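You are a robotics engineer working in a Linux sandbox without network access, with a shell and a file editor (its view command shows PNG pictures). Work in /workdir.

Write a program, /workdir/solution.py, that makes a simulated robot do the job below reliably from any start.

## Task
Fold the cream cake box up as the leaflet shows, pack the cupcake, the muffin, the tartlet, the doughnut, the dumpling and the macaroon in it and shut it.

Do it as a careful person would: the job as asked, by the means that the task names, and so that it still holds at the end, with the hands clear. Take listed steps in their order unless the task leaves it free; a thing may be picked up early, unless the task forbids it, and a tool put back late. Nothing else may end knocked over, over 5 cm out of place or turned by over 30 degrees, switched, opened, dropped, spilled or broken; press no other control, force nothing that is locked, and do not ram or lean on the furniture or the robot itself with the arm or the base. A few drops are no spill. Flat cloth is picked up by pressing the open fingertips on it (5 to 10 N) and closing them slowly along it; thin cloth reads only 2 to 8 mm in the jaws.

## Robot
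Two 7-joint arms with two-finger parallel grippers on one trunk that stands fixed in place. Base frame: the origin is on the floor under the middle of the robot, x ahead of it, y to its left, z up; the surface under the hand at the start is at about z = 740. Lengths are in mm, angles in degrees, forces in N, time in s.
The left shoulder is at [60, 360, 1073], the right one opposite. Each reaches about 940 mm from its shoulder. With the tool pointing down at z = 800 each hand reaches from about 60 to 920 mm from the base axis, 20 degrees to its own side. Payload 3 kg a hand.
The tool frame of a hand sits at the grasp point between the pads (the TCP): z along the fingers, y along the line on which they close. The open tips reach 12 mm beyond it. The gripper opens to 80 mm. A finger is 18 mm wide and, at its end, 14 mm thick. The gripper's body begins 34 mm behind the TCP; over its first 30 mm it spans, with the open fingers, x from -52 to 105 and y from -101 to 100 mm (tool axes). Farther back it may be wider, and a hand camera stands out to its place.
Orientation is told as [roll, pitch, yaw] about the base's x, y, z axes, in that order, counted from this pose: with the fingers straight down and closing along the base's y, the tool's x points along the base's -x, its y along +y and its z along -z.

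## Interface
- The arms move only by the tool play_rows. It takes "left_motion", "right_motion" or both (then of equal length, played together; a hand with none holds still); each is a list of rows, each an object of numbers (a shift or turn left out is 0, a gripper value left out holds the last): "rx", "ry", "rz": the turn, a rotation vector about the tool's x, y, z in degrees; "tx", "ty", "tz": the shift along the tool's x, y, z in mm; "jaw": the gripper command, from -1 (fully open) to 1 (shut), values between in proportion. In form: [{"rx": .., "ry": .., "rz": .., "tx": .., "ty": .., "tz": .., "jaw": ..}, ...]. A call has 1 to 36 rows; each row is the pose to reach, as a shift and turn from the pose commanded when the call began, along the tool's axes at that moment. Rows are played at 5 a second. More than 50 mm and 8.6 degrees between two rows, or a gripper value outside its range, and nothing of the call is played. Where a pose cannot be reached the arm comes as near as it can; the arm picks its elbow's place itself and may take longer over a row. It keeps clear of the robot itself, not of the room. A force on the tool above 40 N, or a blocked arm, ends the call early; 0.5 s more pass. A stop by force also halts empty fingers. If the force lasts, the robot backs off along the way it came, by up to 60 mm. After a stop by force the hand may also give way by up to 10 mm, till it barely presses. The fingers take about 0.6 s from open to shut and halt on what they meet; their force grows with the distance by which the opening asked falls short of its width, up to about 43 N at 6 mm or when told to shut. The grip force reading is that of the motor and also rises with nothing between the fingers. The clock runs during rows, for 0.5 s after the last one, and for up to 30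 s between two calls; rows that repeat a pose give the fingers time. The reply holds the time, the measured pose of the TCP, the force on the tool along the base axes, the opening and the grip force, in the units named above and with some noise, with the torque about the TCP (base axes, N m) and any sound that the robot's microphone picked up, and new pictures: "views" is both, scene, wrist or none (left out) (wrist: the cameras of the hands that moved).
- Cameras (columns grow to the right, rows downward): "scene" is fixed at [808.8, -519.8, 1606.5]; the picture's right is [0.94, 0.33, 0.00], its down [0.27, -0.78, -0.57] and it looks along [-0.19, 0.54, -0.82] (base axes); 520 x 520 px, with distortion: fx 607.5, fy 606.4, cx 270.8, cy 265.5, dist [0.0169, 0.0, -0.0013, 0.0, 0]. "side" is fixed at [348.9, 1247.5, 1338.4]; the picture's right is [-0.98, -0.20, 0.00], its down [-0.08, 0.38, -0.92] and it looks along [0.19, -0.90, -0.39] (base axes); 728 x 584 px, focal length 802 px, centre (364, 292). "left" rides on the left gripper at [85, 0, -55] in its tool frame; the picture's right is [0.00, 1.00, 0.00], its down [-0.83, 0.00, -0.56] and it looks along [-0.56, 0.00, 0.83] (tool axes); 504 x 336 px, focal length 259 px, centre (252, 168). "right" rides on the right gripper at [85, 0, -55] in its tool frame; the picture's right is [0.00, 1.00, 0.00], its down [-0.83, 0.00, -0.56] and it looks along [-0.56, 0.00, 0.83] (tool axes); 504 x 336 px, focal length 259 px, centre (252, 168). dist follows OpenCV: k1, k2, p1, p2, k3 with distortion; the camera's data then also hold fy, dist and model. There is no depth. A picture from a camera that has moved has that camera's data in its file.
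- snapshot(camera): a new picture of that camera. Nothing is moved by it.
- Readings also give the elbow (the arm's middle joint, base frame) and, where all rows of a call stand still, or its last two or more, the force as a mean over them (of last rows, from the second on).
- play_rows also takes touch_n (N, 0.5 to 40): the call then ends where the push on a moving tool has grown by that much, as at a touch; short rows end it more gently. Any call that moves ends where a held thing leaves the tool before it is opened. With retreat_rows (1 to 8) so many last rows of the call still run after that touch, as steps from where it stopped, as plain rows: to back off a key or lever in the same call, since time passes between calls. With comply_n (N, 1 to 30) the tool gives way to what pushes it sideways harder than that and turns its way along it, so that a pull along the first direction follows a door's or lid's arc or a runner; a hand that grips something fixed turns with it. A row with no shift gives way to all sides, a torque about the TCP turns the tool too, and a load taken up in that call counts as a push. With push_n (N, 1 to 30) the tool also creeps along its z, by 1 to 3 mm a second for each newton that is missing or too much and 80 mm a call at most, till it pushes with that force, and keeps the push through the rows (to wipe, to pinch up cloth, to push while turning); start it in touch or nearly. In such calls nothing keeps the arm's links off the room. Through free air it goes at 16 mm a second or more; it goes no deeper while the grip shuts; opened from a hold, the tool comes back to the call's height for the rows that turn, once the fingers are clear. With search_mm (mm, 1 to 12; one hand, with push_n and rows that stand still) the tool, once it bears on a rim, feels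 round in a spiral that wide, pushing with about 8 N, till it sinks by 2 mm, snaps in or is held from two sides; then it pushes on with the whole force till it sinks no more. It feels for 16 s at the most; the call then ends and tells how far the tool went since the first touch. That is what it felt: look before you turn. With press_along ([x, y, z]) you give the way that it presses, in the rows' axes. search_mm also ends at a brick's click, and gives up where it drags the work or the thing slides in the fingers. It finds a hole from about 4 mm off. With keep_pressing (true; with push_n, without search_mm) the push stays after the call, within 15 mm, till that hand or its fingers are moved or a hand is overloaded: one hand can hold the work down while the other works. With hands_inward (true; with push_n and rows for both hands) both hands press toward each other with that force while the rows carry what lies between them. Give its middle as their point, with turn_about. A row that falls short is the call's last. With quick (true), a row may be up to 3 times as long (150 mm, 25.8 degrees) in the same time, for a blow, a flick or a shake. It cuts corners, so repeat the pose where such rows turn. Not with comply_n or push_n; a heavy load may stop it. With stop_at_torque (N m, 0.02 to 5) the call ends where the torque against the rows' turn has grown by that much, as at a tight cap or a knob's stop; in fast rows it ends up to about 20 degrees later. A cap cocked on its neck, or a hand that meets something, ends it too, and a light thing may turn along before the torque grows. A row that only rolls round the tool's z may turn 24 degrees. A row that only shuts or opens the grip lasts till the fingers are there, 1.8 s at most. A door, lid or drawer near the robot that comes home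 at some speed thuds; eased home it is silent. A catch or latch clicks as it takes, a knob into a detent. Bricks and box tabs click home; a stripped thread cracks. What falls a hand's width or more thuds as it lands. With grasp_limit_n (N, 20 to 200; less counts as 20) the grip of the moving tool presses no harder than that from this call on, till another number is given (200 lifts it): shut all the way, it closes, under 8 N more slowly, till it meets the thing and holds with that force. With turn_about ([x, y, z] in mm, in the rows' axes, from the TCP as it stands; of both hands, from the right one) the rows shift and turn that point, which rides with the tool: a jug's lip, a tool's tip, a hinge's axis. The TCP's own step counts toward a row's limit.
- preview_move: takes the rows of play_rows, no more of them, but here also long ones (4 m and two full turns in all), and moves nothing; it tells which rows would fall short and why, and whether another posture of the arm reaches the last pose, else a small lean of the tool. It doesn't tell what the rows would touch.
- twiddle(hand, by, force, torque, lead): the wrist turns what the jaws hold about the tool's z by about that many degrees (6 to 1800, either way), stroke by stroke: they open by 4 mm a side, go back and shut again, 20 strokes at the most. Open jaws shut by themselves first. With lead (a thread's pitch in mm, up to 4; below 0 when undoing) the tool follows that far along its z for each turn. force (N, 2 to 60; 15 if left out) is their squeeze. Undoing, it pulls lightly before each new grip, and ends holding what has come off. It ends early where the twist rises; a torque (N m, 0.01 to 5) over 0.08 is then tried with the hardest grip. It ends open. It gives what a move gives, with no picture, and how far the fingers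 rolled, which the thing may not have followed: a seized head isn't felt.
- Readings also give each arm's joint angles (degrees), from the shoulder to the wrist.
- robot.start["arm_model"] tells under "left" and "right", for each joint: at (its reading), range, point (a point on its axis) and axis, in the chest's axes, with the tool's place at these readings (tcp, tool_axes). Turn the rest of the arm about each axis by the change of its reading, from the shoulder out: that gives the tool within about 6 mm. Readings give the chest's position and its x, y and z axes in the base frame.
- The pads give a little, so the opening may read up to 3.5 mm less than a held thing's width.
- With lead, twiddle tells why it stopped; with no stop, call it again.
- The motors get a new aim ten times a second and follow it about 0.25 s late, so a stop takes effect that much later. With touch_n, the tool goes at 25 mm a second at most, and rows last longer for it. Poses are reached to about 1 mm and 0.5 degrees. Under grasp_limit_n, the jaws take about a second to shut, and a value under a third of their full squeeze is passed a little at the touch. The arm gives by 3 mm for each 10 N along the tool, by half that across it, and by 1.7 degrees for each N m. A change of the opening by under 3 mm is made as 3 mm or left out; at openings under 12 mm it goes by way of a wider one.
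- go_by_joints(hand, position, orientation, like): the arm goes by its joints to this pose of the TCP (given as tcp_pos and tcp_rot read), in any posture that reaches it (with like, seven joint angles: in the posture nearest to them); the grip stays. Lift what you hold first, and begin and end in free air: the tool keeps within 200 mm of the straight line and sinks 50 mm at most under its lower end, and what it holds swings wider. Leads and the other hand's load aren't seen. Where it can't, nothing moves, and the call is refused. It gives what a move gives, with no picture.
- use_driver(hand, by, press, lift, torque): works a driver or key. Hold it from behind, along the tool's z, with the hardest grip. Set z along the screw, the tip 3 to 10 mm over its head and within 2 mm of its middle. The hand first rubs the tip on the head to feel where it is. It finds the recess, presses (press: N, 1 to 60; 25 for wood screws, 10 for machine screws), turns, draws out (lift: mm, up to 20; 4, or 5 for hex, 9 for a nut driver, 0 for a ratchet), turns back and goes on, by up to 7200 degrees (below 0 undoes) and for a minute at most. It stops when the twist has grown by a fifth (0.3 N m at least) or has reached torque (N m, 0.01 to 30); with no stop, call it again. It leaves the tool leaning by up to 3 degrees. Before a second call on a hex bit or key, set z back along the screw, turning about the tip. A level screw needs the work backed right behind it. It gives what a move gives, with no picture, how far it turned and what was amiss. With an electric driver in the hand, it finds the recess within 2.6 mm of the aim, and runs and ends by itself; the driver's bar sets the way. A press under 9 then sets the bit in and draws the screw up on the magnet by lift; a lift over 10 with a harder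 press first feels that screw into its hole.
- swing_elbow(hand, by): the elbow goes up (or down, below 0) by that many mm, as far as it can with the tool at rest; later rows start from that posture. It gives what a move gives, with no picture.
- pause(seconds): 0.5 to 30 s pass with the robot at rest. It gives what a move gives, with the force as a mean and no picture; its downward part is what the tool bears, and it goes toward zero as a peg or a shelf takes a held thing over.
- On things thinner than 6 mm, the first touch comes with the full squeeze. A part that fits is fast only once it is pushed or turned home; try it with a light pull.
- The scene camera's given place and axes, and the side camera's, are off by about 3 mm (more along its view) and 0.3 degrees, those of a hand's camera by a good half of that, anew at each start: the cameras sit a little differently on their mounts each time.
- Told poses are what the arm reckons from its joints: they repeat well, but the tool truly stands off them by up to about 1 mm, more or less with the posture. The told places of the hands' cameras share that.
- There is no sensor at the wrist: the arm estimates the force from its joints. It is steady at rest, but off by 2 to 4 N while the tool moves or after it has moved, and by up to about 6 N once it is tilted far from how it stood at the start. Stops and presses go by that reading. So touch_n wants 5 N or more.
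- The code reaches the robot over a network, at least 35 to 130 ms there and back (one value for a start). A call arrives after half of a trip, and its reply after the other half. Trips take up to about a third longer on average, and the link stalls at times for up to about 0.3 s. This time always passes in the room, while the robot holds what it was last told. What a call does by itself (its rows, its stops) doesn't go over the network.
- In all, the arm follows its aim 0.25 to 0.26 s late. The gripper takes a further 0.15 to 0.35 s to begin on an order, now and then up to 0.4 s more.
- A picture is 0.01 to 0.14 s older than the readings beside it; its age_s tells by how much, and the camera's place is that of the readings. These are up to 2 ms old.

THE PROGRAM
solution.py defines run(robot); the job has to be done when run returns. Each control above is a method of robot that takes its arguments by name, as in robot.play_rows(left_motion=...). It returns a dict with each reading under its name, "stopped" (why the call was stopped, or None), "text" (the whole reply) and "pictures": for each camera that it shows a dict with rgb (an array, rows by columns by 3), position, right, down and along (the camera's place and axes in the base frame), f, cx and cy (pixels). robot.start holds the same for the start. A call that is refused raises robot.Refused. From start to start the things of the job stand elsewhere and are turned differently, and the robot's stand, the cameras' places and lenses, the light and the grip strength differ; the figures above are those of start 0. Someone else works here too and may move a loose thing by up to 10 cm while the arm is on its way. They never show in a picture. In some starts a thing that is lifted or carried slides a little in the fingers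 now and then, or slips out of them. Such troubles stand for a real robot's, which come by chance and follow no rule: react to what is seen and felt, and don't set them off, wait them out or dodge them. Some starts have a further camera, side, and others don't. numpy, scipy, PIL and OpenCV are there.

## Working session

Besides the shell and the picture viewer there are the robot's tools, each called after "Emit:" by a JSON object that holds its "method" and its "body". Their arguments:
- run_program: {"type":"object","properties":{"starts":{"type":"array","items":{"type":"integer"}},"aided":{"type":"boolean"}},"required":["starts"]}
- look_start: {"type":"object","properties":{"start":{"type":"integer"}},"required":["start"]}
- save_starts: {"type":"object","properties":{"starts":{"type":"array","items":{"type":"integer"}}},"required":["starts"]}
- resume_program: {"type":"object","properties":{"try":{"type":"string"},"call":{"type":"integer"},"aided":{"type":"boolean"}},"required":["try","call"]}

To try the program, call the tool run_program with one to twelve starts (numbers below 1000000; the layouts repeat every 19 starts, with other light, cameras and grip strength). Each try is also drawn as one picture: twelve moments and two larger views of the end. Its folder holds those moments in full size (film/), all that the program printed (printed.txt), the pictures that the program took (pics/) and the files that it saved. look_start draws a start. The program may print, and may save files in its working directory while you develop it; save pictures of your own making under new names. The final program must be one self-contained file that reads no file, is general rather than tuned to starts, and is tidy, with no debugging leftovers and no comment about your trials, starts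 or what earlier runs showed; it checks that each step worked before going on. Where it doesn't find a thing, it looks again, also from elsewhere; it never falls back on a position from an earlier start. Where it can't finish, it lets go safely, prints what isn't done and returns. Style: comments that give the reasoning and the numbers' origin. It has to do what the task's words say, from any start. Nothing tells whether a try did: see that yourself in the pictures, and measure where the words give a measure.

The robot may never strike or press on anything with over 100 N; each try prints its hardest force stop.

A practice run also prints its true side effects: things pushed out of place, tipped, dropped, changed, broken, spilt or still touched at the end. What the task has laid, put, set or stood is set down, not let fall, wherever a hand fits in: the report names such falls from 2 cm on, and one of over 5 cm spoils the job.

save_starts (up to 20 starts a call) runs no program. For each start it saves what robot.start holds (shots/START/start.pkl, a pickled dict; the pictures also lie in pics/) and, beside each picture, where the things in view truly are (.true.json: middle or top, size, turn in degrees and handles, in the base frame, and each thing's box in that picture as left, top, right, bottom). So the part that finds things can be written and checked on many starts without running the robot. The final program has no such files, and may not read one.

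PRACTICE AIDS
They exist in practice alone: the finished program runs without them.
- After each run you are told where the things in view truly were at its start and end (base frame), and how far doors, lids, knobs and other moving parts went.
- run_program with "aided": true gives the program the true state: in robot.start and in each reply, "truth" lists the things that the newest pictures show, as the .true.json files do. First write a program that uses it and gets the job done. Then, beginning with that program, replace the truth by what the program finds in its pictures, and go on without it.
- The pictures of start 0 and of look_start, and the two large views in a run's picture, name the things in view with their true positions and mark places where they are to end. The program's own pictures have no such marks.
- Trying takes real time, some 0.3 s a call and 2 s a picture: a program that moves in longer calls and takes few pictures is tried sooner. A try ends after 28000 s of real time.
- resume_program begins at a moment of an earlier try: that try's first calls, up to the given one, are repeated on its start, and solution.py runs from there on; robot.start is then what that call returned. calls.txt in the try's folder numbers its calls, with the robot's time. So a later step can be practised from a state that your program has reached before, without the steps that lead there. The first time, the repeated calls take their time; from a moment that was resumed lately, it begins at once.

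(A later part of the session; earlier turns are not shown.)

```bash
cd /workdir && cat src/j_job.py src/z_run.py; cat dev/y1.py; cat dev/harness.py
```

```text
# ---------------------------------------------------------------------------- the job
class Job(Shutter):
    def keep_looking(self, look):
        for _ in range(3):
            try:
                return look()
            except Setback as setback:
                print('Looking again:', setback)
        raise Unfinished('the work cannot be seen')

    def attempt(self, stroke, *arguments):
        try:
            stroke(*arguments)
        except Setback as setback:
            print('Setback:', setback)
        self.keep_looking(self.look)

    def until(self, done, what, stroke, *arguments, tries=12):
        """Repeats a stroke until it is seen to have worked."""
        for _ in range(tries):
            if not done():
                self.attempt(stroke, *arguments)
        if not done():
            raise Unfinished(what)

    def fold(self, name, enough, stroke, *arguments):
        self.until(lambda: self.box.angles[name] >= enough, f'the {name} does not stay folded', stroke, *arguments)

    def withdraw(self):
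        """Lets go, and takes each hand straight up as far as it will go."""
        for hand in HANDS:
            with suppress(Setback):
                pose = self.aim[hand]._replace(w=min(80, self.pose(hand).w + 8))
                self.move(hand, [pose] * 4 + [at_height(pose, max(pose.p[2], TABLE + 230))], 10)

    def make_room(self):
        for _ in range(3):
            placing = next(self.placings(1.5), None)
            if placing is None:
                break
            self.attempt(self.slide, placing)

    def fold_up(self):
        if self.box.angles['front wall'] < 80:
            self.make_room()
            # A side that stands would be in the way of the hand that holds while the other one is lifted.
            for enough, name in product((18, 77), ('right side', 'left side')):
                self.fold(name, enough, self.fold_side, name)
                if 77 <= self.box.angles[name] < 84:        # leaning out, it would hold its ears up into the inner wall's way
                    self.attempt(self.fold_side, name)
            # Ears left a little open are pushed home by their wall and so lie close against it.
            for (end, rest), side in product((('front', 77), ('back', 84)), HANDS):
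                self.fold(f'{side} {end} ear', rest - 15, self.fold_ear, f'{side} {end} ear', rest)
            self.fold('front wall', 80, self.fold_front)
        self.make_room()
        for side in HANDS:
            self.fold(side + ' lid wing', 82, self.fold_on_lid, side + ' lid wing')
        # The lid has no catch. It is held by its flap's spring against the inner wall, so that is bent only half way.
        self.fold('lid flap', 30, self.fold_on_lid, 'lid flap')
        # Let go at once, the lid falls back far enough to be out of the way of the packing.
        self.until(lambda: self.box.slope() > 30, 'the lid does not rise', self.raise_lid, 102, 0.5)

    def pack(self):
        self.until(lambda: len(self.boxed) == PASTRIES, 'some pastries are not in the box', self.pack_one, tries=3 * PASTRIES)

    def shut(self):
        # Held well past upright, both creases take a set, which leaves less spring for the flap to hold.
        for _ in range(3):
            if self.box.slope() < 56:
                self.attempt(self.raise_lid, 134, 4)
        self.until(lambda: self.box.slope() > 178, 'the lid does not stay shut', self.shut_lid, tries=4)


def run(robot):
    job = Job(robot)
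    steps = [('folding the box', job.fold_up), ('packing the pastries', job.pack), ('shutting the lid', job.shut)]
    try:
        job.keep_looking(job.survey)
        while steps:
            steps[0][1]()
            steps.pop(0)
        print('The box is folded, packed and shut.')
    except Unfinished as reason:
        print(f'Not done, since {reason}:', ', '.join(name for name, _ in steps))
        job.withdraw()
def run(robot):
    d=Dev(robot)
    try:
        if not STATE: d.keep_looking(d.survey)
        d.fold_up(); d.pack(); d.shut()
    except Unfinished as e: print('UNFINISHED',e)

# ---- dev harness
import pickle, time
np.set_printoptions(suppress=True, linewidth=200, precision=1)
KEEP=('mounts','table','leaflet','loose','boxed','things','guesses','clicks')
FOOD=('cupcake','muffin','tartlet','doughnut','dumpling','macaroon')
SHORT=lambda k:''.join(w[0] for w in k.split()).upper() if ' ' in k else k
def log(*a):
    with open('log.txt','a') as f: print(*a,file=f)
def print(*a,**k):
    if 'file' in k or 'end' in k: __builtins__['print'](*a,**k)
    else: log('!',' '.join(map(str,a)).split(' (the readings')[0])
class Dev(Job):
    def __init__(s,robot):
        if 'arm_model' not in robot.start: robot.start['arm_model']=STATE['arm_model']
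        super().__init__(robot); s.marks=[]; s.t0=time.time(); s.T={}; s.nl=0; s.shown=[]
        if STATE:
            s.aim={h:Pose(*p) for h,p in STATE['aim'].items()}; s.box=Box(*STATE['box']); s.__dict__.update(STATE['keep'])
            h=STATE['holder']; s.holder=h and Option(h[0],[Pose(*h[1])],0,h[2])
    def state(s,name=''):
        h=s.holder
        return pickle.loads(pickle.dumps(dict(name=name,t=s.reply['time_s'],aim={k:tuple(v) for k,v in s.aim.items()},box=s.box and (*s.box.origin[:2],s.box.yaw,s.box.angles),keep={k:getattr(s,k) for k in KEEP},holder=h and (h.hand,tuple(h.poses[0]),h.how),arm_model=s.robot.start['arm_model'],reply={k:v for k,v in s.reply.items() if k not in('pictures','truth')})))
    def mark(s,name):
        s.marks.append(s.state(name)); pickle.dump(s.marks,open('marks.pkl','wb'))
    def views(s,*names):
        out=[]; s.T={}
        for n in names:
            r=s.robot.snapshot(camera=n); t=r.get('truth') or []; t=t if isinstance(t,list) else t['things']
            s.T.update({x['name'].replace('cream cake box ',''):x for x in t}); out.append(View(n,r['pictures'][n],s.mounts[n]))
        s.nl+=1; pickle.dump(dict(pics={v.name:v.picture for v in out},T=s.T,state=s.state()),open(f'v{s.nl:03}.pkl','wb'))
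        return out
    def errors(s):
        T=s.T; o=''
        if 'cream cake box' in T:
            b=T['cream cake box']; e=np.r_[-s.box.local(np.r_[b['centre'][:2],740])[:2],s.box.yaw-b['yaw']]
            if abs(e).max()>2.8 or b['tilt']: o+=f" POSE ERR {e} tilt {b['tilt']}"
        bad={SHORT(k):(round(s.box.angles[k]),t['now']) for k,t in T.items() if 'now' in t and abs(t['now']-s.box.angles[k])>(4 if 'ear' not in k and k not in FRONT[1:] else 9)}
        P=s.loose+s.boxed; pe=[(f,round(min([np.linalg.norm(p-T[f]['centre'][:2]) for p in P]+[999]))) for f in FOOD if f in T]
        pe=[x for x in pe if x[1]>15]
        return o+(f' ANG ERR {bad}' if bad else '')+(f' FOOD ERR {pe}' if pe else '')
    def confirm(s,*h):
        b=s.box; v=super().confirm(*h); log(' confirm v%d'%s.nl,b.local(s.box.origin)[:2],round(s.box.yaw-b.yaw,1),s.errors()); return v
    def survey(s):
        super().survey(); print('survey',s.box.origin[:2],round(s.box.yaw,1),len(s.loose),s.errors()); s.mark('survey')
    def attempt(s,stroke,*a):
        b=s.box; tag=stroke.__name__+' '+' '.join(SHORT(x) for x in a if isinstance(x,str)); log('==',len(s.marks),tag)
        super().attempt(stroke,*a)
        ch=' '.join(f'{SHORT(k)}={v:.0f}' for k,v in s.box.angles.items() if abs(v-b.angles[k])>2.5); mv=np.r_[b.local(s.box.origin)[:2],s.box.yaw-b.yaw]
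        line=f"{len(s.marks)} {tag} t{s.reply['time_s']:.0f} v{s.nl}: {ch}"+(f' moved {mv.round()}' if abs(mv).max()>3 else '')+(f' food {len(s.loose)}+{len(s.boxed)}' if len(s.loose)!=6 else '')+s.errors()
        log(line,'real',round(time.time()-s.t0)); s.mark(tag)
    def play(s,rows,step=45,**k):
        try: super().play(rows,step,**k)
        finally:
            for h in rows:
                p=s.pose(h); F=s.force(h)
                if s.box and (np.linalg.norm(F)>4.5 or p.p[2]<790): log(' ',h[0],s.reply['time_s'],s.box.local(p.p),'e',(p.p-rows[h][-1].p)@s.box.axes,'F',F@s.box.axes,'w',p.w,s.reply[h+'_grip_force'],'| oF',s.force(OTHER[h])@s.box.axes)
    def take(s,reply,moved=()):
        ex=[l for l in reply['text'].split('\n') if l and not l.startswith(('time_s','left_','right_','chest','stops so','left joints','right joints'))]
        if ex: log('  TXT',str(ex)[:400])
        super().take(reply,moved)
    def rehearse(s,legs):
        rb=s.robot; txt=[]
        class W:
            Refused=rb.Refused
            def preview_move(_,**k):
                try: r=rb.preview_move(**k)
                except rb.Refused as e: txt.append(str(e)); raise
                txt.append(str(len(next(iter(k.values()))))+' rows '+r['text'].replace('\n',' ').replace('the arm would meet','').replace('would fall short','')); return r
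        s.robot=W()
        try: ok=super().rehearse(legs)
        finally: s.robot=rb
        d=lambda h,p:(h[0],s.box.local(p.p).round().astype(int).tolist(),round(s.arms[h].yaw(p)-s.box.yaw),round(np.degrees(np.arcsin(p.R[2,0]))))
        if not ok: log('  (rehearsal failed)',[d(h,w[-1]) for h,w in legs[-2:]],txt[0][:260])
        return ok
    def set_up(s,*a):
        t=time.process_time(); c=super().set_up(*a)
        d=lambda o:(o.hand,round(s.arms[o.hand].yaw(o.poses[0])-s.box.yaw),round(np.degrees(np.arcsin(o.poses[0].R[2,0]))))
        log('  PAIR',d(c),s.box.local(c.poses[0].p).round(),'hold',d(s.holder),s.holder.how,round(time.process_time()-t,1),'s cpu')
        return c
    def grip_lightly(s,h,p):
        super().grip_lightly(h,p); T=s.T; f=min([f for f in FOOD if f in T],key=lambda f:np.linalg.norm(p.p[:2]-T[f]['centre'][:2]),default=None)
        log('  GRIP',f,h,f and ((p.p-T[f]['centre'])@p.R)[:2],round(np.degrees(np.arcsin(p.R[2,0]))),s.aim[h].w,s.pose(h).w,s.reply[h+'_grip_force'])
    def reckon_anew(s,h):
        a=s.aim[h]; super().reckon_anew(h)
        if a is not s.aim[h]: log('  RECKON',h,s.aim[h].p-a.p,round(57*abs(s.aim[h].R-a.R).max(),1))
    def see(s,*cams,tag=''):
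        T={}
        for n in cams:
            t=s.robot.snapshot(camera=n).get('truth') or []; T.update({SHORT(x['name'].replace('cream cake box ','')):round(x['now']) for x in t if 'now' in x})
        old=s.__dict__.setdefault('seen',{}); h=cams[0]; p=s.pose(h)
        print(tag,s.box.local(p.p).round()[1 if abs(s.box.local(p.p)[0])<25 else 0:],'F',(s.force(h)@s.box.axes).round(),'w',p.w,' '.join(f'{k}={v}' for k,v in T.items() if old.get(k,0)!=v)); old.update(T)
```

```bash
cd /workdir; cat > dev/final.sh <<'E'
#!/bin/bash
cd /workdir && cat src/[a-z]_*.py > solution.py && python3 -m py_compile solution.py && wc -l solution.py
E
chmod +x dev/final.sh; dev/final.sh; cp -r src dev/src_ctx10
```

```text
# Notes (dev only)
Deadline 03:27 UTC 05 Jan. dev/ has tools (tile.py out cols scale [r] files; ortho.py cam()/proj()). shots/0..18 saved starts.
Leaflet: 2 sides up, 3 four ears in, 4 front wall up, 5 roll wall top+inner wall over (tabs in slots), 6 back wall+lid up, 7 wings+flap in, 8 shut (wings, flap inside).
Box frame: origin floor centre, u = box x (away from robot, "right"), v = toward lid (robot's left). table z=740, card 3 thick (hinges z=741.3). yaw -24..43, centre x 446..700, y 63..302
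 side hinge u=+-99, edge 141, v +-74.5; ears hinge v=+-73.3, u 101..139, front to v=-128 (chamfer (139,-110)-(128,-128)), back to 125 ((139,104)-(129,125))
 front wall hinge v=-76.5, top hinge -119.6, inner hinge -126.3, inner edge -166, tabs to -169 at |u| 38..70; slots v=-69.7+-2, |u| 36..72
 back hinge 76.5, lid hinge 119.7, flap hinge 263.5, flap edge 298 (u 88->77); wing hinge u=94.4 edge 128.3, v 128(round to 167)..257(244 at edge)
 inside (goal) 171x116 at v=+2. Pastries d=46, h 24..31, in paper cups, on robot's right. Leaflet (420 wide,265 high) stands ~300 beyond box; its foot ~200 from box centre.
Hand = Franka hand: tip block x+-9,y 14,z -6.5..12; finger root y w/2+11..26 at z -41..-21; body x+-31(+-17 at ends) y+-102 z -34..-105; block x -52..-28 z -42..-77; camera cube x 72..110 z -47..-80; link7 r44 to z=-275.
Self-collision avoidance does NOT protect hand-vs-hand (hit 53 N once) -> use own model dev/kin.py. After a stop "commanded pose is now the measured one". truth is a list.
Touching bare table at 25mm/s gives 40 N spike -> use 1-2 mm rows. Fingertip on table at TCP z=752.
Top view (dev/top.py): leaflet can be 45 mm from right side; pastries 10 mm from front tabs or beside right side (start 2); table edge 0-120 mm from left side.
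When a row falls short (self-collision margin ~42 mm in my sphere model) commanded pose becomes the reached one.
Exp: closed finger x-face pushing edge 8N + lift => slips (only 3 deg). Blank creeps under one-point hold.
Right arm reach (vertical tool) ~800 from its shoulder (60,-360): often can't reach far/back part of box -> prefer ONE-hand methods.
1794 solution.py
```

View /workdir/runs/124_start11/film.png

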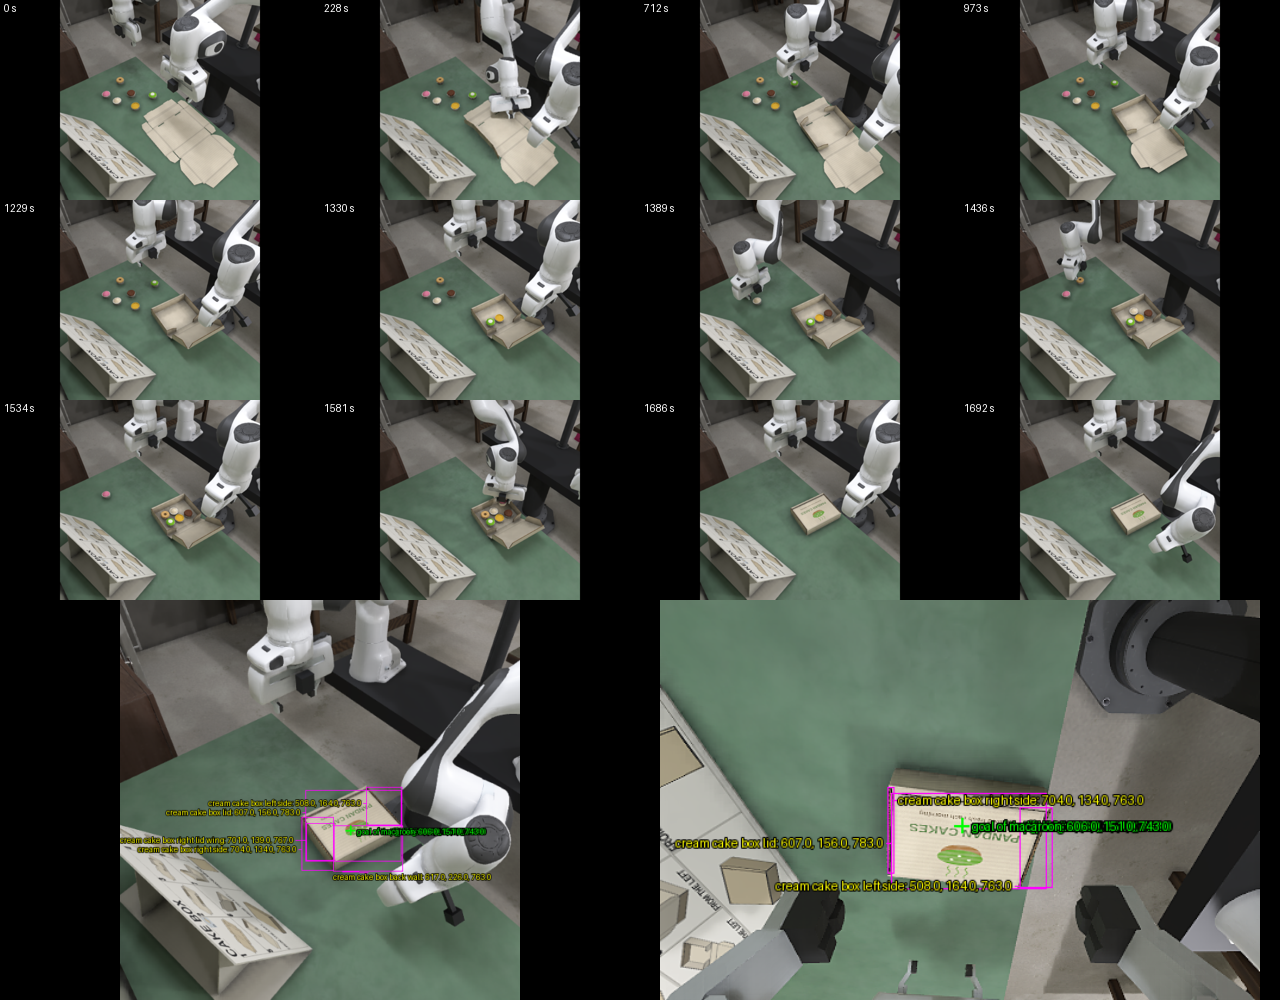

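Emit:
{"method": "run_program", "body": {"starts": [100,101,102,103,104,105,108,109,110,111]}}

```text
start 100: the program ran to its end; ended at 1441 s after 923 calls; force stops 1, the hardest at 54 N; side effects: none; picture: runs/125_start100/film.png
truly, at the start (base frame, mm): cream cake box middle [465.0, 131.0, 741.0], turned -8.0 degrees; cupcake middle [354.0, -88.0, 754.0], turned 126.0 degrees; cream cake box inside top [465.0, 133.0, 743.0], turned -8.0 degrees; muffin middle [445.0, -232.0, 755.0], turned 104.0 degrees; tartlet middle [650.0, -258.0, 752.0], turned 85.0 degrees; doughnut middle [609.0, -63.0, 754.0], turned -55.0 degrees; dumpling middle [468.0, -137.0, 755.0], turned -26.0 degrees; macaroon middle [605.0, -163.0, 755.0], turned 9.0 degrees; cream cake box back wall middle [479.0, 229.0, 741.0], turned to -0.0 degrees (shut 90.0, open 0.0); cream cake box right back ear middle [598.0, 211.0, 741.0], turned to 0.0 degrees (shut 90.0, open 0.0); leaflet middle [769.0, 194.0, 873.0], turned -94.0 degrees; cream cake box right side middle [584.0, 114.0, 741.0], turned to 0.0 degrees (shut 90.0, open 0.0); cream cake box lid middle [492.0, 321.0, 741.0], turned to 0.0 degrees (shut 90.0, open 0.0); cream cake box right lid wing middle [602.0, 308.0, 741.0], turned to 0.0 degrees (shut 90.0, open 0.0); cream cake box inner wall middle [444.0, -15.0, 741.0], turned to 0.0 degrees (shut 90.0, open 0.0); cream cake box left back ear middle [359.0, 245.0, 741.0], turned to 0.0 degrees (shut 90.0, open 0.0)
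truly, at the end (base frame, mm): cream cake box middle [460.0, 155.0, 741.0], turned -6.0 degrees; cupcake middle [463.0, 189.0, 757.0], turned 126.0 degrees; cream cake box inside top [460.0, 157.0, 743.0], turned -6.0 degrees; muffin middle [508.0, 129.0, 758.0], turned 104.0 degrees; tartlet middle [403.0, 140.0, 755.0], turned 85.0 degrees; doughnut middle [520.0, 179.0, 757.0], turned -54.0 degrees; dumpling middle [407.0, 193.0, 758.0], turned -25.0 degrees; macaroon middle [457.0, 136.0, 758.0], turned 8.0 degrees; cream cake box back wall middle [468.0, 231.0, 763.0], turned to 89.2 degrees (shut 90.0, open 0.0); cream cake box left back ear middle [394.0, 236.0, 763.0], turned to 89.5 degrees (shut 90.0, open 0.0); cream cake box right back ear middle [542.0, 219.0, 763.0], turned to 89.5 degrees (shut 90.0, open 0.0); cream cake box lid middle [460.0, 160.0, 782.0], turned to 92.7 degrees (shut 90.0, open 0.0); cream cake box left lid wing middle [366.0, 169.0, 766.0], turned to 89.1 degrees (shut 90.0, open 0.0); cream cake box right lid wing middle [555.0, 147.0, 766.0], turned to 87.4 degrees (shut 90.0, open 0.0); cream cake box left side middle [361.0, 166.0, 763.0], turned to 89.3 degrees (shut 90.0, open 0.0); cream cake box right side middle [558.0, 144.0, 763.0], turned to 89.3 degrees (shut 90.0, open 0.0)
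truly, parts that move: cream cake box back wall turns from 90 (shut) to 0 (open) degrees: -0 at the start, -0.1 to 90.6 on the way, 89.2 at the end; cream cake box right back ear turns from 90 (shut) to 0 (open) degrees: 0 at the start, -42.8 to 141.1 on the way, 89.5 at the end; cream cake box right side turns from 90 (shut) to 0 (open) degrees: 0 at the start, 0 to 150.3 on the way, 89.3 at the end; cream cake box lid turns from 90 (shut) to 0 (open) degrees: 0 at the start, -2.3 to 92.7 on the way, 92.7 at the end; cream cake box right lid wing turns from 90 (shut) to 0 (open) degrees: 0 at the start, 0 to 146.6 on the way, 87.4 at the end; cream cake box inner wall turns from 90 (shut) to 0 (open) degrees: 0 at the start, -1.4 to 107.3 on the way, 99 at the end; cream cake box left back ear turns from 90 (shut) to 0 (open) degrees: 0 at the start, -61.6 to 141.2 on the way, 89.5 at the end; cream cake box left lid wing turns from 90 (shut) to 0 (open) degrees: 0 at the start, 0 to 152.9 on the way, 89.1 at the end
Setback: stopped in row 22 (left hand): the force on the tool passed its limit at 54 N (the readings are from after the stop); the commanded pose is now the measured one
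Setback: the box has been moved
The box is folded, packed and shut.

start 101: the program ran to its end; ended at 1358 s after 786 calls; force stops 1, the hardest at 40 N; side effects: none; picture: runs/125_start101/film.png
truly, at the start (base frame, mm): cream cake box middle [501.0, 270.0, 741.0], turned -22.0 degrees; cupcake middle [459.0, -41.0, 754.0], turned 129.0 degrees; cream cake box inside top [501.0, 272.0, 743.0], turned -22.0 degrees; muffin middle [471.0, -146.0, 755.0], turned 15.0 degrees; tartlet middle [559.0, 19.0, 752.0], turned -137.0 degrees; doughnut middle [638.0, -84.0, 754.0], turned -11.0 degrees; dumpling middle [680.0, 31.0, 755.0], turned -80.0 degrees; macaroon middle [550.0, -185.0, 755.0], turned 46.0 degrees; cream cake box back wall middle [537.0, 362.0, 741.0], turned to -0.0 degrees (shut 90.0, open 0.0); cream cake box lid middle [572.0, 448.0, 741.0], turned to 0.0 degrees (shut 90.0, open 0.0); cream cake box right back ear middle [649.0, 316.0, 741.0], turned to 0.0 degrees (shut 90.0, open 0.0); cream cake box right lid wing middle [676.0, 409.0, 741.0], turned to 0.0 degrees (shut 90.0, open 0.0); cream cake box right side middle [613.0, 226.0, 741.0], turned to 0.0 degrees (shut 90.0, open 0.0); cream cake box left back ear middle [425.0, 406.0, 741.0], turned to 0.0 degrees (shut 90.0, open 0.0); cream cake box lid flap middle [605.0, 530.0, 741.0], turned to 0.0 degrees (shut 90.0, open 0.0); cream cake box left lid wing middle [470.0, 492.0, 741.0], turned to 0.0 degrees (shut 90.0, open 0.0)
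truly, at the end (base frame, mm): cream cake box middle [497.0, 199.0, 741.0], turned -3.0 degrees; cupcake middle [555.0, 227.0, 757.0], turned 130.0 degrees; cream cake box inside top [497.0, 200.0, 743.0], turned -3.0 degrees; muffin middle [497.0, 175.0, 758.0], turned 15.0 degrees; tartlet middle [499.0, 231.0, 755.0], turned -137.0 degrees; doughnut middle [549.0, 174.0, 757.0], turned -5.0 degrees; dumpling middle [442.0, 235.0, 758.0], turned -79.0 degrees; macaroon middle [440.0, 181.0, 758.0], turned 46.0 degrees; cream cake box back wall middle [501.0, 276.0, 763.0], turned to 87.2 degrees (shut 90.0, open 0.0); cream cake box left back ear middle [426.0, 276.0, 763.0], turned to 89.5 degrees (shut 90.0, open 0.0); cream cake box right back ear middle [575.0, 268.0, 763.0], turned to 89.5 degrees (shut 90.0, open 0.0); cream cake box lid middle [497.0, 206.0, 781.0], turned to 95.4 degrees (shut 90.0, open 0.0); cream cake box left lid wing middle [402.0, 209.0, 765.0], turned to 89.2 degrees (shut 90.0, open 0.0); cream cake box right lid wing middle [592.0, 198.0, 765.0], turned to 87.5 degrees (shut 90.0, open 0.0); cream cake box left side middle [398.0, 204.0, 763.0], turned to 89.6 degrees (shut 90.0, open 0.0); cream cake box right side middle [596.0, 193.0, 763.0], turned to 89.6 degrees (shut 90.0, open 0.0)
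truly, parts that move: cream cake box back wall turns from 90 (shut) to 0 (open) degrees: -0 at the start, -0.1 to 90.6 on the way, 87.2 at the end; cream cake box lid turns from 90 (shut) to 0 (open) degrees: 0 at the start, -2.2 to 95.4 on the way, 95.4 at the end; cream cake box right back ear turns from 90 (shut) to 0 (open) degrees: 0 at the start, -46.7 to 138.9 on the way, 89.5 at the end; cream cake box right lid wing turns from 90 (shut) to 0 (open) degrees: 0 at the start, 0 to 151.5 on the way, 87.5 at the end; cream cake box right side turns from 90 (shut) to 0 (open) degrees: 0 at the start, 0 to 151.2 on the way, 89.6 at the end; cream cake box left back ear turns from 90 (shut) to 0 (open) degrees: 0 at the start, -58.8 to 140.9 on the way, 89.5 at the end; cream cake box lid flap turns from 90 (shut) to 0 (open) degrees: 0 at the start, 0 to 109.7 on the way, 84.2 at the end; cream cake box left lid wing turns from 90 (shut) to 0 (open) degrees: 0 at the start, 0 to 154.9 on the way, 89.2 at the end
Setback: stopped in row 10 (left hand): the force on the tool passed its limit at 40 N (the readings are from after the stop); the commanded pose is now the measured one
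Setback: the pastry has been moved
The box is folded, packed and shut.

start 102: the program ran to its end; ended at 1443 s after 840 calls; force stops 3, the hardest at 40 N; side effects: none; picture: runs/125_start102/film.png
truly, at the start (base frame, mm): cream cake box middle [522.0, 244.0, 741.0], turned 43.0 degrees; cupcake middle [667.0, -93.0, 754.0], turned -30.0 degrees; cream cake box inside top [521.0, 246.0, 743.0], turned 43.0 degrees; muffin middle [632.0, 31.0, 755.0], turned 93.0 degrees; tartlet middle [407.0, 65.0, 752.0], turned 75.0 degrees; doughnut middle [481.0, -40.0, 754.0], turned 144.0 degrees; dumpling middle [573.0, -199.0, 755.0], turned 93.0 degrees; macaroon middle [563.0, -18.0, 755.0], turned -63.0 degrees; cream cake box right side middle [610.0, 327.0, 741.0], turned to 0.0 degrees (shut 90.0, open 0.0); cream cake box right back ear middle [543.0, 398.0, 741.0], turned to 0.0 degrees (shut 90.0, open 0.0); cream cake box right front ear middle [678.0, 254.0, 741.0], turned to -0.0 degrees (shut 90.0, open 0.0); cream cake box back wall middle [455.0, 316.0, 741.0], turned to -0.0 degrees (shut 90.0, open 0.0); cream cake box right lid wing middle [470.0, 462.0, 741.0], turned to 0.0 degrees (shut 90.0, open 0.0); leaflet middle [827.0, 243.0, 873.0], turned -104.0 degrees; cream cake box front wall middle [589.0, 173.0, 741.0], turned to -0.0 degrees (shut 90.0, open 0.0); cream cake box wall top middle [606.0, 155.0, 741.0], turned to -0.0 degrees (shut 90.0, open 0.0)
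truly, at the end (base frame, mm): cream cake box middle [503.0, 228.0, 741.0], turned -3.0 degrees; cupcake middle [555.0, 203.0, 757.0], turned -30.0 degrees; cream cake box inside top [503.0, 230.0, 743.0], turned -3.0 degrees; muffin middle [560.0, 256.0, 758.0], turned 94.0 degrees; tartlet middle [507.0, 260.0, 755.0], turned 73.0 degrees; doughnut middle [503.0, 207.0, 757.0], turned 144.0 degrees; dumpling middle [448.0, 210.0, 758.0], turned 92.0 degrees; macaroon middle [451.0, 264.0, 758.0], turned -63.0 degrees; cream cake box back wall middle [508.0, 306.0, 763.0], turned to 87.5 degrees (shut 90.0, open 0.0); cream cake box right back ear middle [582.0, 298.0, 763.0], turned to 89.4 degrees (shut 90.0, open 0.0); cream cake box left back ear middle [433.0, 306.0, 763.0], turned to 89.4 degrees (shut 90.0, open 0.0); cream cake box lid middle [504.0, 235.0, 781.0], turned to 95.1 degrees (shut 90.0, open 0.0); cream cake box right lid wing middle [599.0, 228.0, 765.0], turned to 87.5 degrees (shut 90.0, open 0.0); cream cake box left lid wing middle [409.0, 239.0, 765.0], turned to 87.7 degrees (shut 90.0, open 0.0); cream cake box right side middle [602.0, 223.0, 763.0], turned to 89.6 degrees (shut 90.0, open 0.0); cream cake box left side middle [404.0, 234.0, 763.0], turned to 89.6 degrees (shut 90.0, open 0.0)
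truly, parts that move: cream cake box right side turns from 90 (shut) to 0 (open) degrees: 0 at the start, 0 to 151.7 on the way, 89.6 at the end; cream cake box right back ear turns from 90 (shut) to 0 (open) degrees: 0 at the start, -48.3 to 139.7 on the way, 89.4 at the end; cream cake box right front ear turns from 90 (shut) to 0 (open) degrees: -0 at the start, -48.3 to 128.1 on the way, 89.5 at the end; cream cake box back wall turns from 90 (shut) to 0 (open) degrees: -0 at the start, -0.1 to 90.6 on the way, 87.5 at the end; cream cake box right lid wing turns from 90 (shut) to 0 (open) degrees: 0 at the start, 0 to 151.7 on the way, 87.5 at the end; cream cake box front wall turns from 90 (shut) to 0 (open) degrees: -0 at the start, -0.1 to 90.6 on the way, 89.3 at the end; cream cake box wall top turns from 90 (shut) to 0 (open) degrees: -0 at the start, -0 to 98.5 on the way, 86 at the end; cream cake box left back ear turns from 90 (shut) to 0 (open) degrees: 0 at the start, -49.4 to 141.1 on the way, 89.4 at the end
Setback: stopped in row 23 (left hand): the force on the tool passed its limit at 40 N (the readings are from after the stop); the commanded pose is now the measured one
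Setback: stopped in row 5 (left hand): the force on the tool passed its limit at 40 N (the readings are from after the stop); the commanded pose is now the measured one
Setback: stopped in row 10 (left hand): the force on the tool passed its limit at 40 N (the readings are from after the stop); the commanded pose is now the measured one
The box is folded, packed and shut.

start 103: the program ran to its end; ended at 1337 s after 729 calls; force stops 0; side effects: none; picture: runs/125_start103/film.png
truly, at the start (base frame, mm): cream cake box middle [662.0, 133.0, 741.0], turned -3.0 degrees; cupcake middle [519.0, -62.0, 754.0], turned -92.0 degrees; cream cake box inside top [663.0, 135.0, 743.0], turned -3.0 degrees; muffin middle [491.0, -217.0, 755.0], turned 9.0 degrees; tartlet middle [425.0, -32.0, 752.0], turned 10.0 degrees; doughnut middle [654.0, -116.0, 754.0], turned -1.0 degrees; dumpling middle [582.0, -167.0, 755.0], turned -97.0 degrees; macaroon middle [710.0, -196.0, 755.0], turned 151.0 degrees; cream cake box left back ear middle [547.0, 236.0, 741.0], turned to 0.0 degrees (shut 90.0, open 0.0); cream cake box left side middle [542.0, 139.0, 741.0], turned to 0.0 degrees (shut 90.0, open 0.0); cream cake box left lid wing middle [560.0, 332.0, 741.0], turned to 0.0 degrees (shut 90.0, open 0.0); cream cake box back wall middle [667.0, 232.0, 741.0], turned to -0.0 degrees (shut 90.0, open 0.0); cream cake box left front ear middle [538.0, 39.0, 741.0], turned to -0.0 degrees (shut 90.0, open 0.0); cream cake box lid middle [671.0, 325.0, 741.0], turned to 0.0 degrees (shut 90.0, open 0.0); cream cake box front wall middle [658.0, 35.0, 741.0], turned to -0.0 degrees (shut 90.0, open 0.0); cream cake box wall top middle [657.0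, 10.0, 741.0], turned to -0.0 degrees (shut 90.0, open 0.0)
truly, at the end (base frame, mm): cream cake box middle [555.0, 125.0, 741.0], turned 7.0 degrees; cupcake middle [519.0, -62.0, 754.0], turned -92.0 degrees; cream cake box inside top [555.0, 126.0, 743.0], turned 7.0 degrees; muffin middle [491.0, -217.0, 755.0], turned 9.0 degrees; tartlet middle [425.0, -32.0, 752.0], turned 10.0 degrees; doughnut middle [654.0, -116.0, 754.0], turned -1.0 degrees; dumpling middle [582.0, -167.0, 755.0], turned -97.0 degrees; macaroon middle [710.0, -196.0, 755.0], turned 151.0 degrees; cream cake box lid flap middle [520.0, 393.0, 796.0], turned to -6.5 degrees (shut 90.0, open 0.0); cream cake box right lid wing middle [626.0, 318.0, 795.0], turned to 85.5 degrees (shut 90.0, open 0.0); cream cake box lid middle [531.0, 307.0, 779.0], turned to -17.4 degrees (shut 90.0, open 0.0); cream cake box left lid wing middle [437.0, 294.0, 795.0], turned to 89.0 degrees (shut 90.0, open 0.0); cream cake box inner wall middle [567.0, 30.0, 782.0], turned to 61.2 degrees (shut 90.0, open 0.0); cream cake box wall top middle [570.0, 12.0, 768.0], turned to 56.2 degrees (shut 90.0, open 0.0); cream cake box back wall middle [543.0, 219.0, 752.0], turned to 30.0 degrees (shut 90.0, open 0.0); cream cake box right back ear middle [622.0, 211.0, 766.0], turned to 80.8 degrees (shut 90.0, open 0.0)
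truly, parts that move: cream cake box left back ear turns from 90 (shut) to 0 (open) degrees: 0 at the start, -40.5 to 141.5 on the way, 81.2 at the end; cream cake box left side turns from 90 (shut) to 0 (open) degrees: 0 at the start, -0.1 to 151.4 on the way, 82.8 at the end; cream cake box left lid wing turns from 90 (shut) to 0 (open) degrees: 0 at the start, 0 to 153.3 on the way, 89 at the end; cream cake box back wall turns from 90 (shut) to 0 (open) degrees: -0 at the start, -0.1 to 90.6 on the way, 30 at the end; cream cake box left front ear turns from 90 (shut) to 0 (open) degrees: -0 at the start, -39.9 to 128.6 on the way, 73.8 at the end; cream cake box lid turns from 90 (shut) to 0 (open) degrees: 0 at the start, -17.4 to 10.1 on the way, -17.4 at the end; cream cake box front wall turns from 90 (shut) to 0 (open) degrees: -0 at the start, -0.1 to 90 on the way, 31.7 at the end; cream cake box wall top turns from 90 (shut) to 0 (open) degrees: -0 at the start, -0 to 98.4 on the way, 56.2 at the end
Setback: the box has been moved
Setback: the box has been moved
Setback: the box has been moved
Setback: the box has been moved
Setback: the card is not pinned
Setback: the card is not pinned
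Setback: the card is not pinned
Setback: the card is not pinned
Setback: the card is not pinned
Setback: the card is not pinned
Setback: the card is not pinned
Not done, since the lid does not rise: folding the box, packing the pastries, shutting the lid

start 104: the program ran to its end; ended at 1630 s after 888 calls; force stops 1, the hardest at 40 N; side effects: none; picture: runs/125_start104/film.png
truly, at the start (base frame, mm): cream cake box middle [585.0, 302.0, 741.0], turned 24.0 degrees; cupcake middle [536.0, -37.0, 754.0], turned 132.0 degrees; cream cake box inside top [584.0, 303.0, 743.0], turned 24.0 degrees; muffin middle [455.0, -47.0, 755.0], turned 56.0 degrees; tartlet middle [660.0, -173.0, 752.0], turned 0.0 degrees; doughnut middle [452.0, 59.0, 754.0], turned -134.0 degrees; dumpling middle [669.0, -23.0, 755.0], turned -82.0 degrees; macaroon middle [581.0, 64.0, 755.0], turned 101.0 degrees; cream cake box left side middle [475.0, 252.0, 741.0], turned to 0.0 degrees (shut 90.0, open 0.0); cream cake box left back ear middle [435.0, 341.0, 741.0], turned to 0.0 degrees (shut 90.0, open 0.0); cream cake box back wall middle [544.0, 391.0, 741.0], turned to -0.0 degrees (shut 90.0, open 0.0); cream cake box left front ear middle [517.0, 161.0, 741.0], turned to -0.0 degrees (shut 90.0, open 0.0); cream cake box left lid wing middle [404.0, 433.0, 741.0], turned to 0.0 degrees (shut 90.0, open 0.0); cream cake box front wall middle [626.0, 212.0, 741.0], turned to -0.0 degrees (shut 90.0, open 0.0); cream cake box lid middle [506.0, 476.0, 741.0], turned to -0.0 degrees (shut 90.0, open 0.0); cream cake box wall top middle [636.0, 190.0, 741.0], turned to -0.0 degrees (shut 90.0, open 0.0)
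truly, at the end (base frame, mm): cream cake box middle [542.0, 228.0, 741.0], turned -2.0 degrees; cupcake middle [488.0, 262.0, 757.0], turned 133.0 degrees; cream cake box inside top [542.0, 230.0, 743.0], turned -2.0 degrees; muffin middle [595.0, 203.0, 758.0], turned 57.0 degrees; tartlet middle [487.0, 209.0, 755.0], turned -1.0 degrees; doughnut middle [596.0, 256.0, 757.0], turned -178.0 degrees; dumpling middle [543.0, 210.0, 758.0], turned -82.0 degrees; macaroon middle [547.0, 262.0, 758.0], turned 100.0 degrees; cream cake box back wall middle [545.0, 306.0, 763.0], turned to 87.1 degrees (shut 90.0, open 0.0); cream cake box left back ear middle [470.0, 304.0, 763.0], turned to 89.4 degrees (shut 90.0, open 0.0); cream cake box right back ear middle [619.0, 299.0, 763.0], turned to 89.4 degrees (shut 90.0, open 0.0); cream cake box lid middle [542.0, 235.0, 783.0], turned to 93.8 degrees (shut 90.0, open 0.0); cream cake box left lid wing middle [447.0, 236.0, 767.0], turned to 88.3 degrees (shut 90.0, open 0.0); cream cake box right lid wing middle [637.0, 229.0, 767.0], turned to 88.4 degrees (shut 90.0, open 0.0); cream cake box left side middle [443.0, 231.0, 763.0], turned to 89.3 degrees (shut 90.0, open 0.0); cream cake box right side middle [641.0, 225.0, 763.0], turned to 89.3 degrees (shut 90.0, open 0.0)
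truly, parts that move: cream cake box left side turns from 90 (shut) to 0 (open) degrees: 0 at the start, 0 to 151.4 on the way, 89.3 at the end; cream cake box left back ear turns from 90 (shut) to 0 (open) degrees: 0 at the start, -47.6 to 140 on the way, 89.4 at the end; cream cake box back wall turns from 90 (shut) to 0 (open) degrees: -0 at the start, -0.1 to 90.6 on the way, 87.1 at the end; cream cake box left front ear turns from 90 (shut) to 0 (open) degrees: -0 at the start, -47.6 to 126.3 on the way, 89.5 at the end; cream cake box left lid wing turns from 90 (shut) to 0 (open) degrees: 0 at the start, 0 to 153.9 on the way, 88.3 at the end; cream cake box front wall turns from 90 (shut) to 0 (open) degrees: -0 at the start, -0 to 90.6 on the way, 89.3 at the end; cream cake box lid turns from 90 (shut) to 0 (open) degrees: -0 at the start, -5.5 to 93.8 on the way, 93.8 at the end; cream cake box wall top turns from 90 (shut) to 0 (open) degrees: -0 at the start, -0 to 98.5 on the way, 85 at the end
Setback: stopped in row 9 (left hand): the force on the tool passed its limit at 40 N (the readings are from after the stop); the commanded pose is now the measured one
Setback: the hands found no room at the right front ear
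Setback: the place in the box is taken
The box is folded, packed and shut.

start 105: the program ran to its end; ended at 1529 s after 963 calls; force stops 0; side effects: none; picture: runs/125_start105/film.png
truly, at the start (base frame, mm): cream cake box middle [636.0, 63.0, 741.0], turned -12.0 degrees; cupcake middle [492.0, -151.0, 754.0], turned -154.0 degrees; cream cake box inside top [637.0, 65.0, 743.0], turned -12.0 degrees; muffin middle [591.0, -186.0, 755.0], turned -128.0 degrees; tartlet middle [471.0, -275.0, 752.0], turned 101.0 degrees; doughnut middle [559.0, -358.0, 754.0], turned 46.0 degrees; dumpling middle [818.0, -194.0, 755.0], turned 92.0 degrees; macaroon middle [716.0, -247.0, 755.0], turned -104.0 degrees; cream cake box left side middle [518.0, 89.0, 741.0], turned to 0.0 degrees (shut 90.0, open 0.0); cream cake box left front ear middle [497.0, -9.0, 741.0], turned to -0.0 degrees (shut 90.0, open 0.0); cream cake box left back ear middle [539.0, 184.0, 741.0], turned to 0.0 degrees (shut 90.0, open 0.0); cream cake box front wall middle [615.0, -33.0, 741.0], turned to -0.0 degrees (shut 90.0, open 0.0); cream cake box wall top middle [610.0, -57.0, 741.0], turned to -0.0 degrees (shut 90.0, open 0.0); cream cake box inner wall middle [605.0, -81.0, 741.0], turned to 0.0 degrees (shut 90.0, open 0.0); cream cake box back wall middle [657.0, 159.0, 741.0], turned to -0.0 degrees (shut 90.0, open 0.0); cream cake box left lid wing middle [569.0, 276.0, 741.0], turned to 0.0 degrees (shut 90.0, open 0.0)
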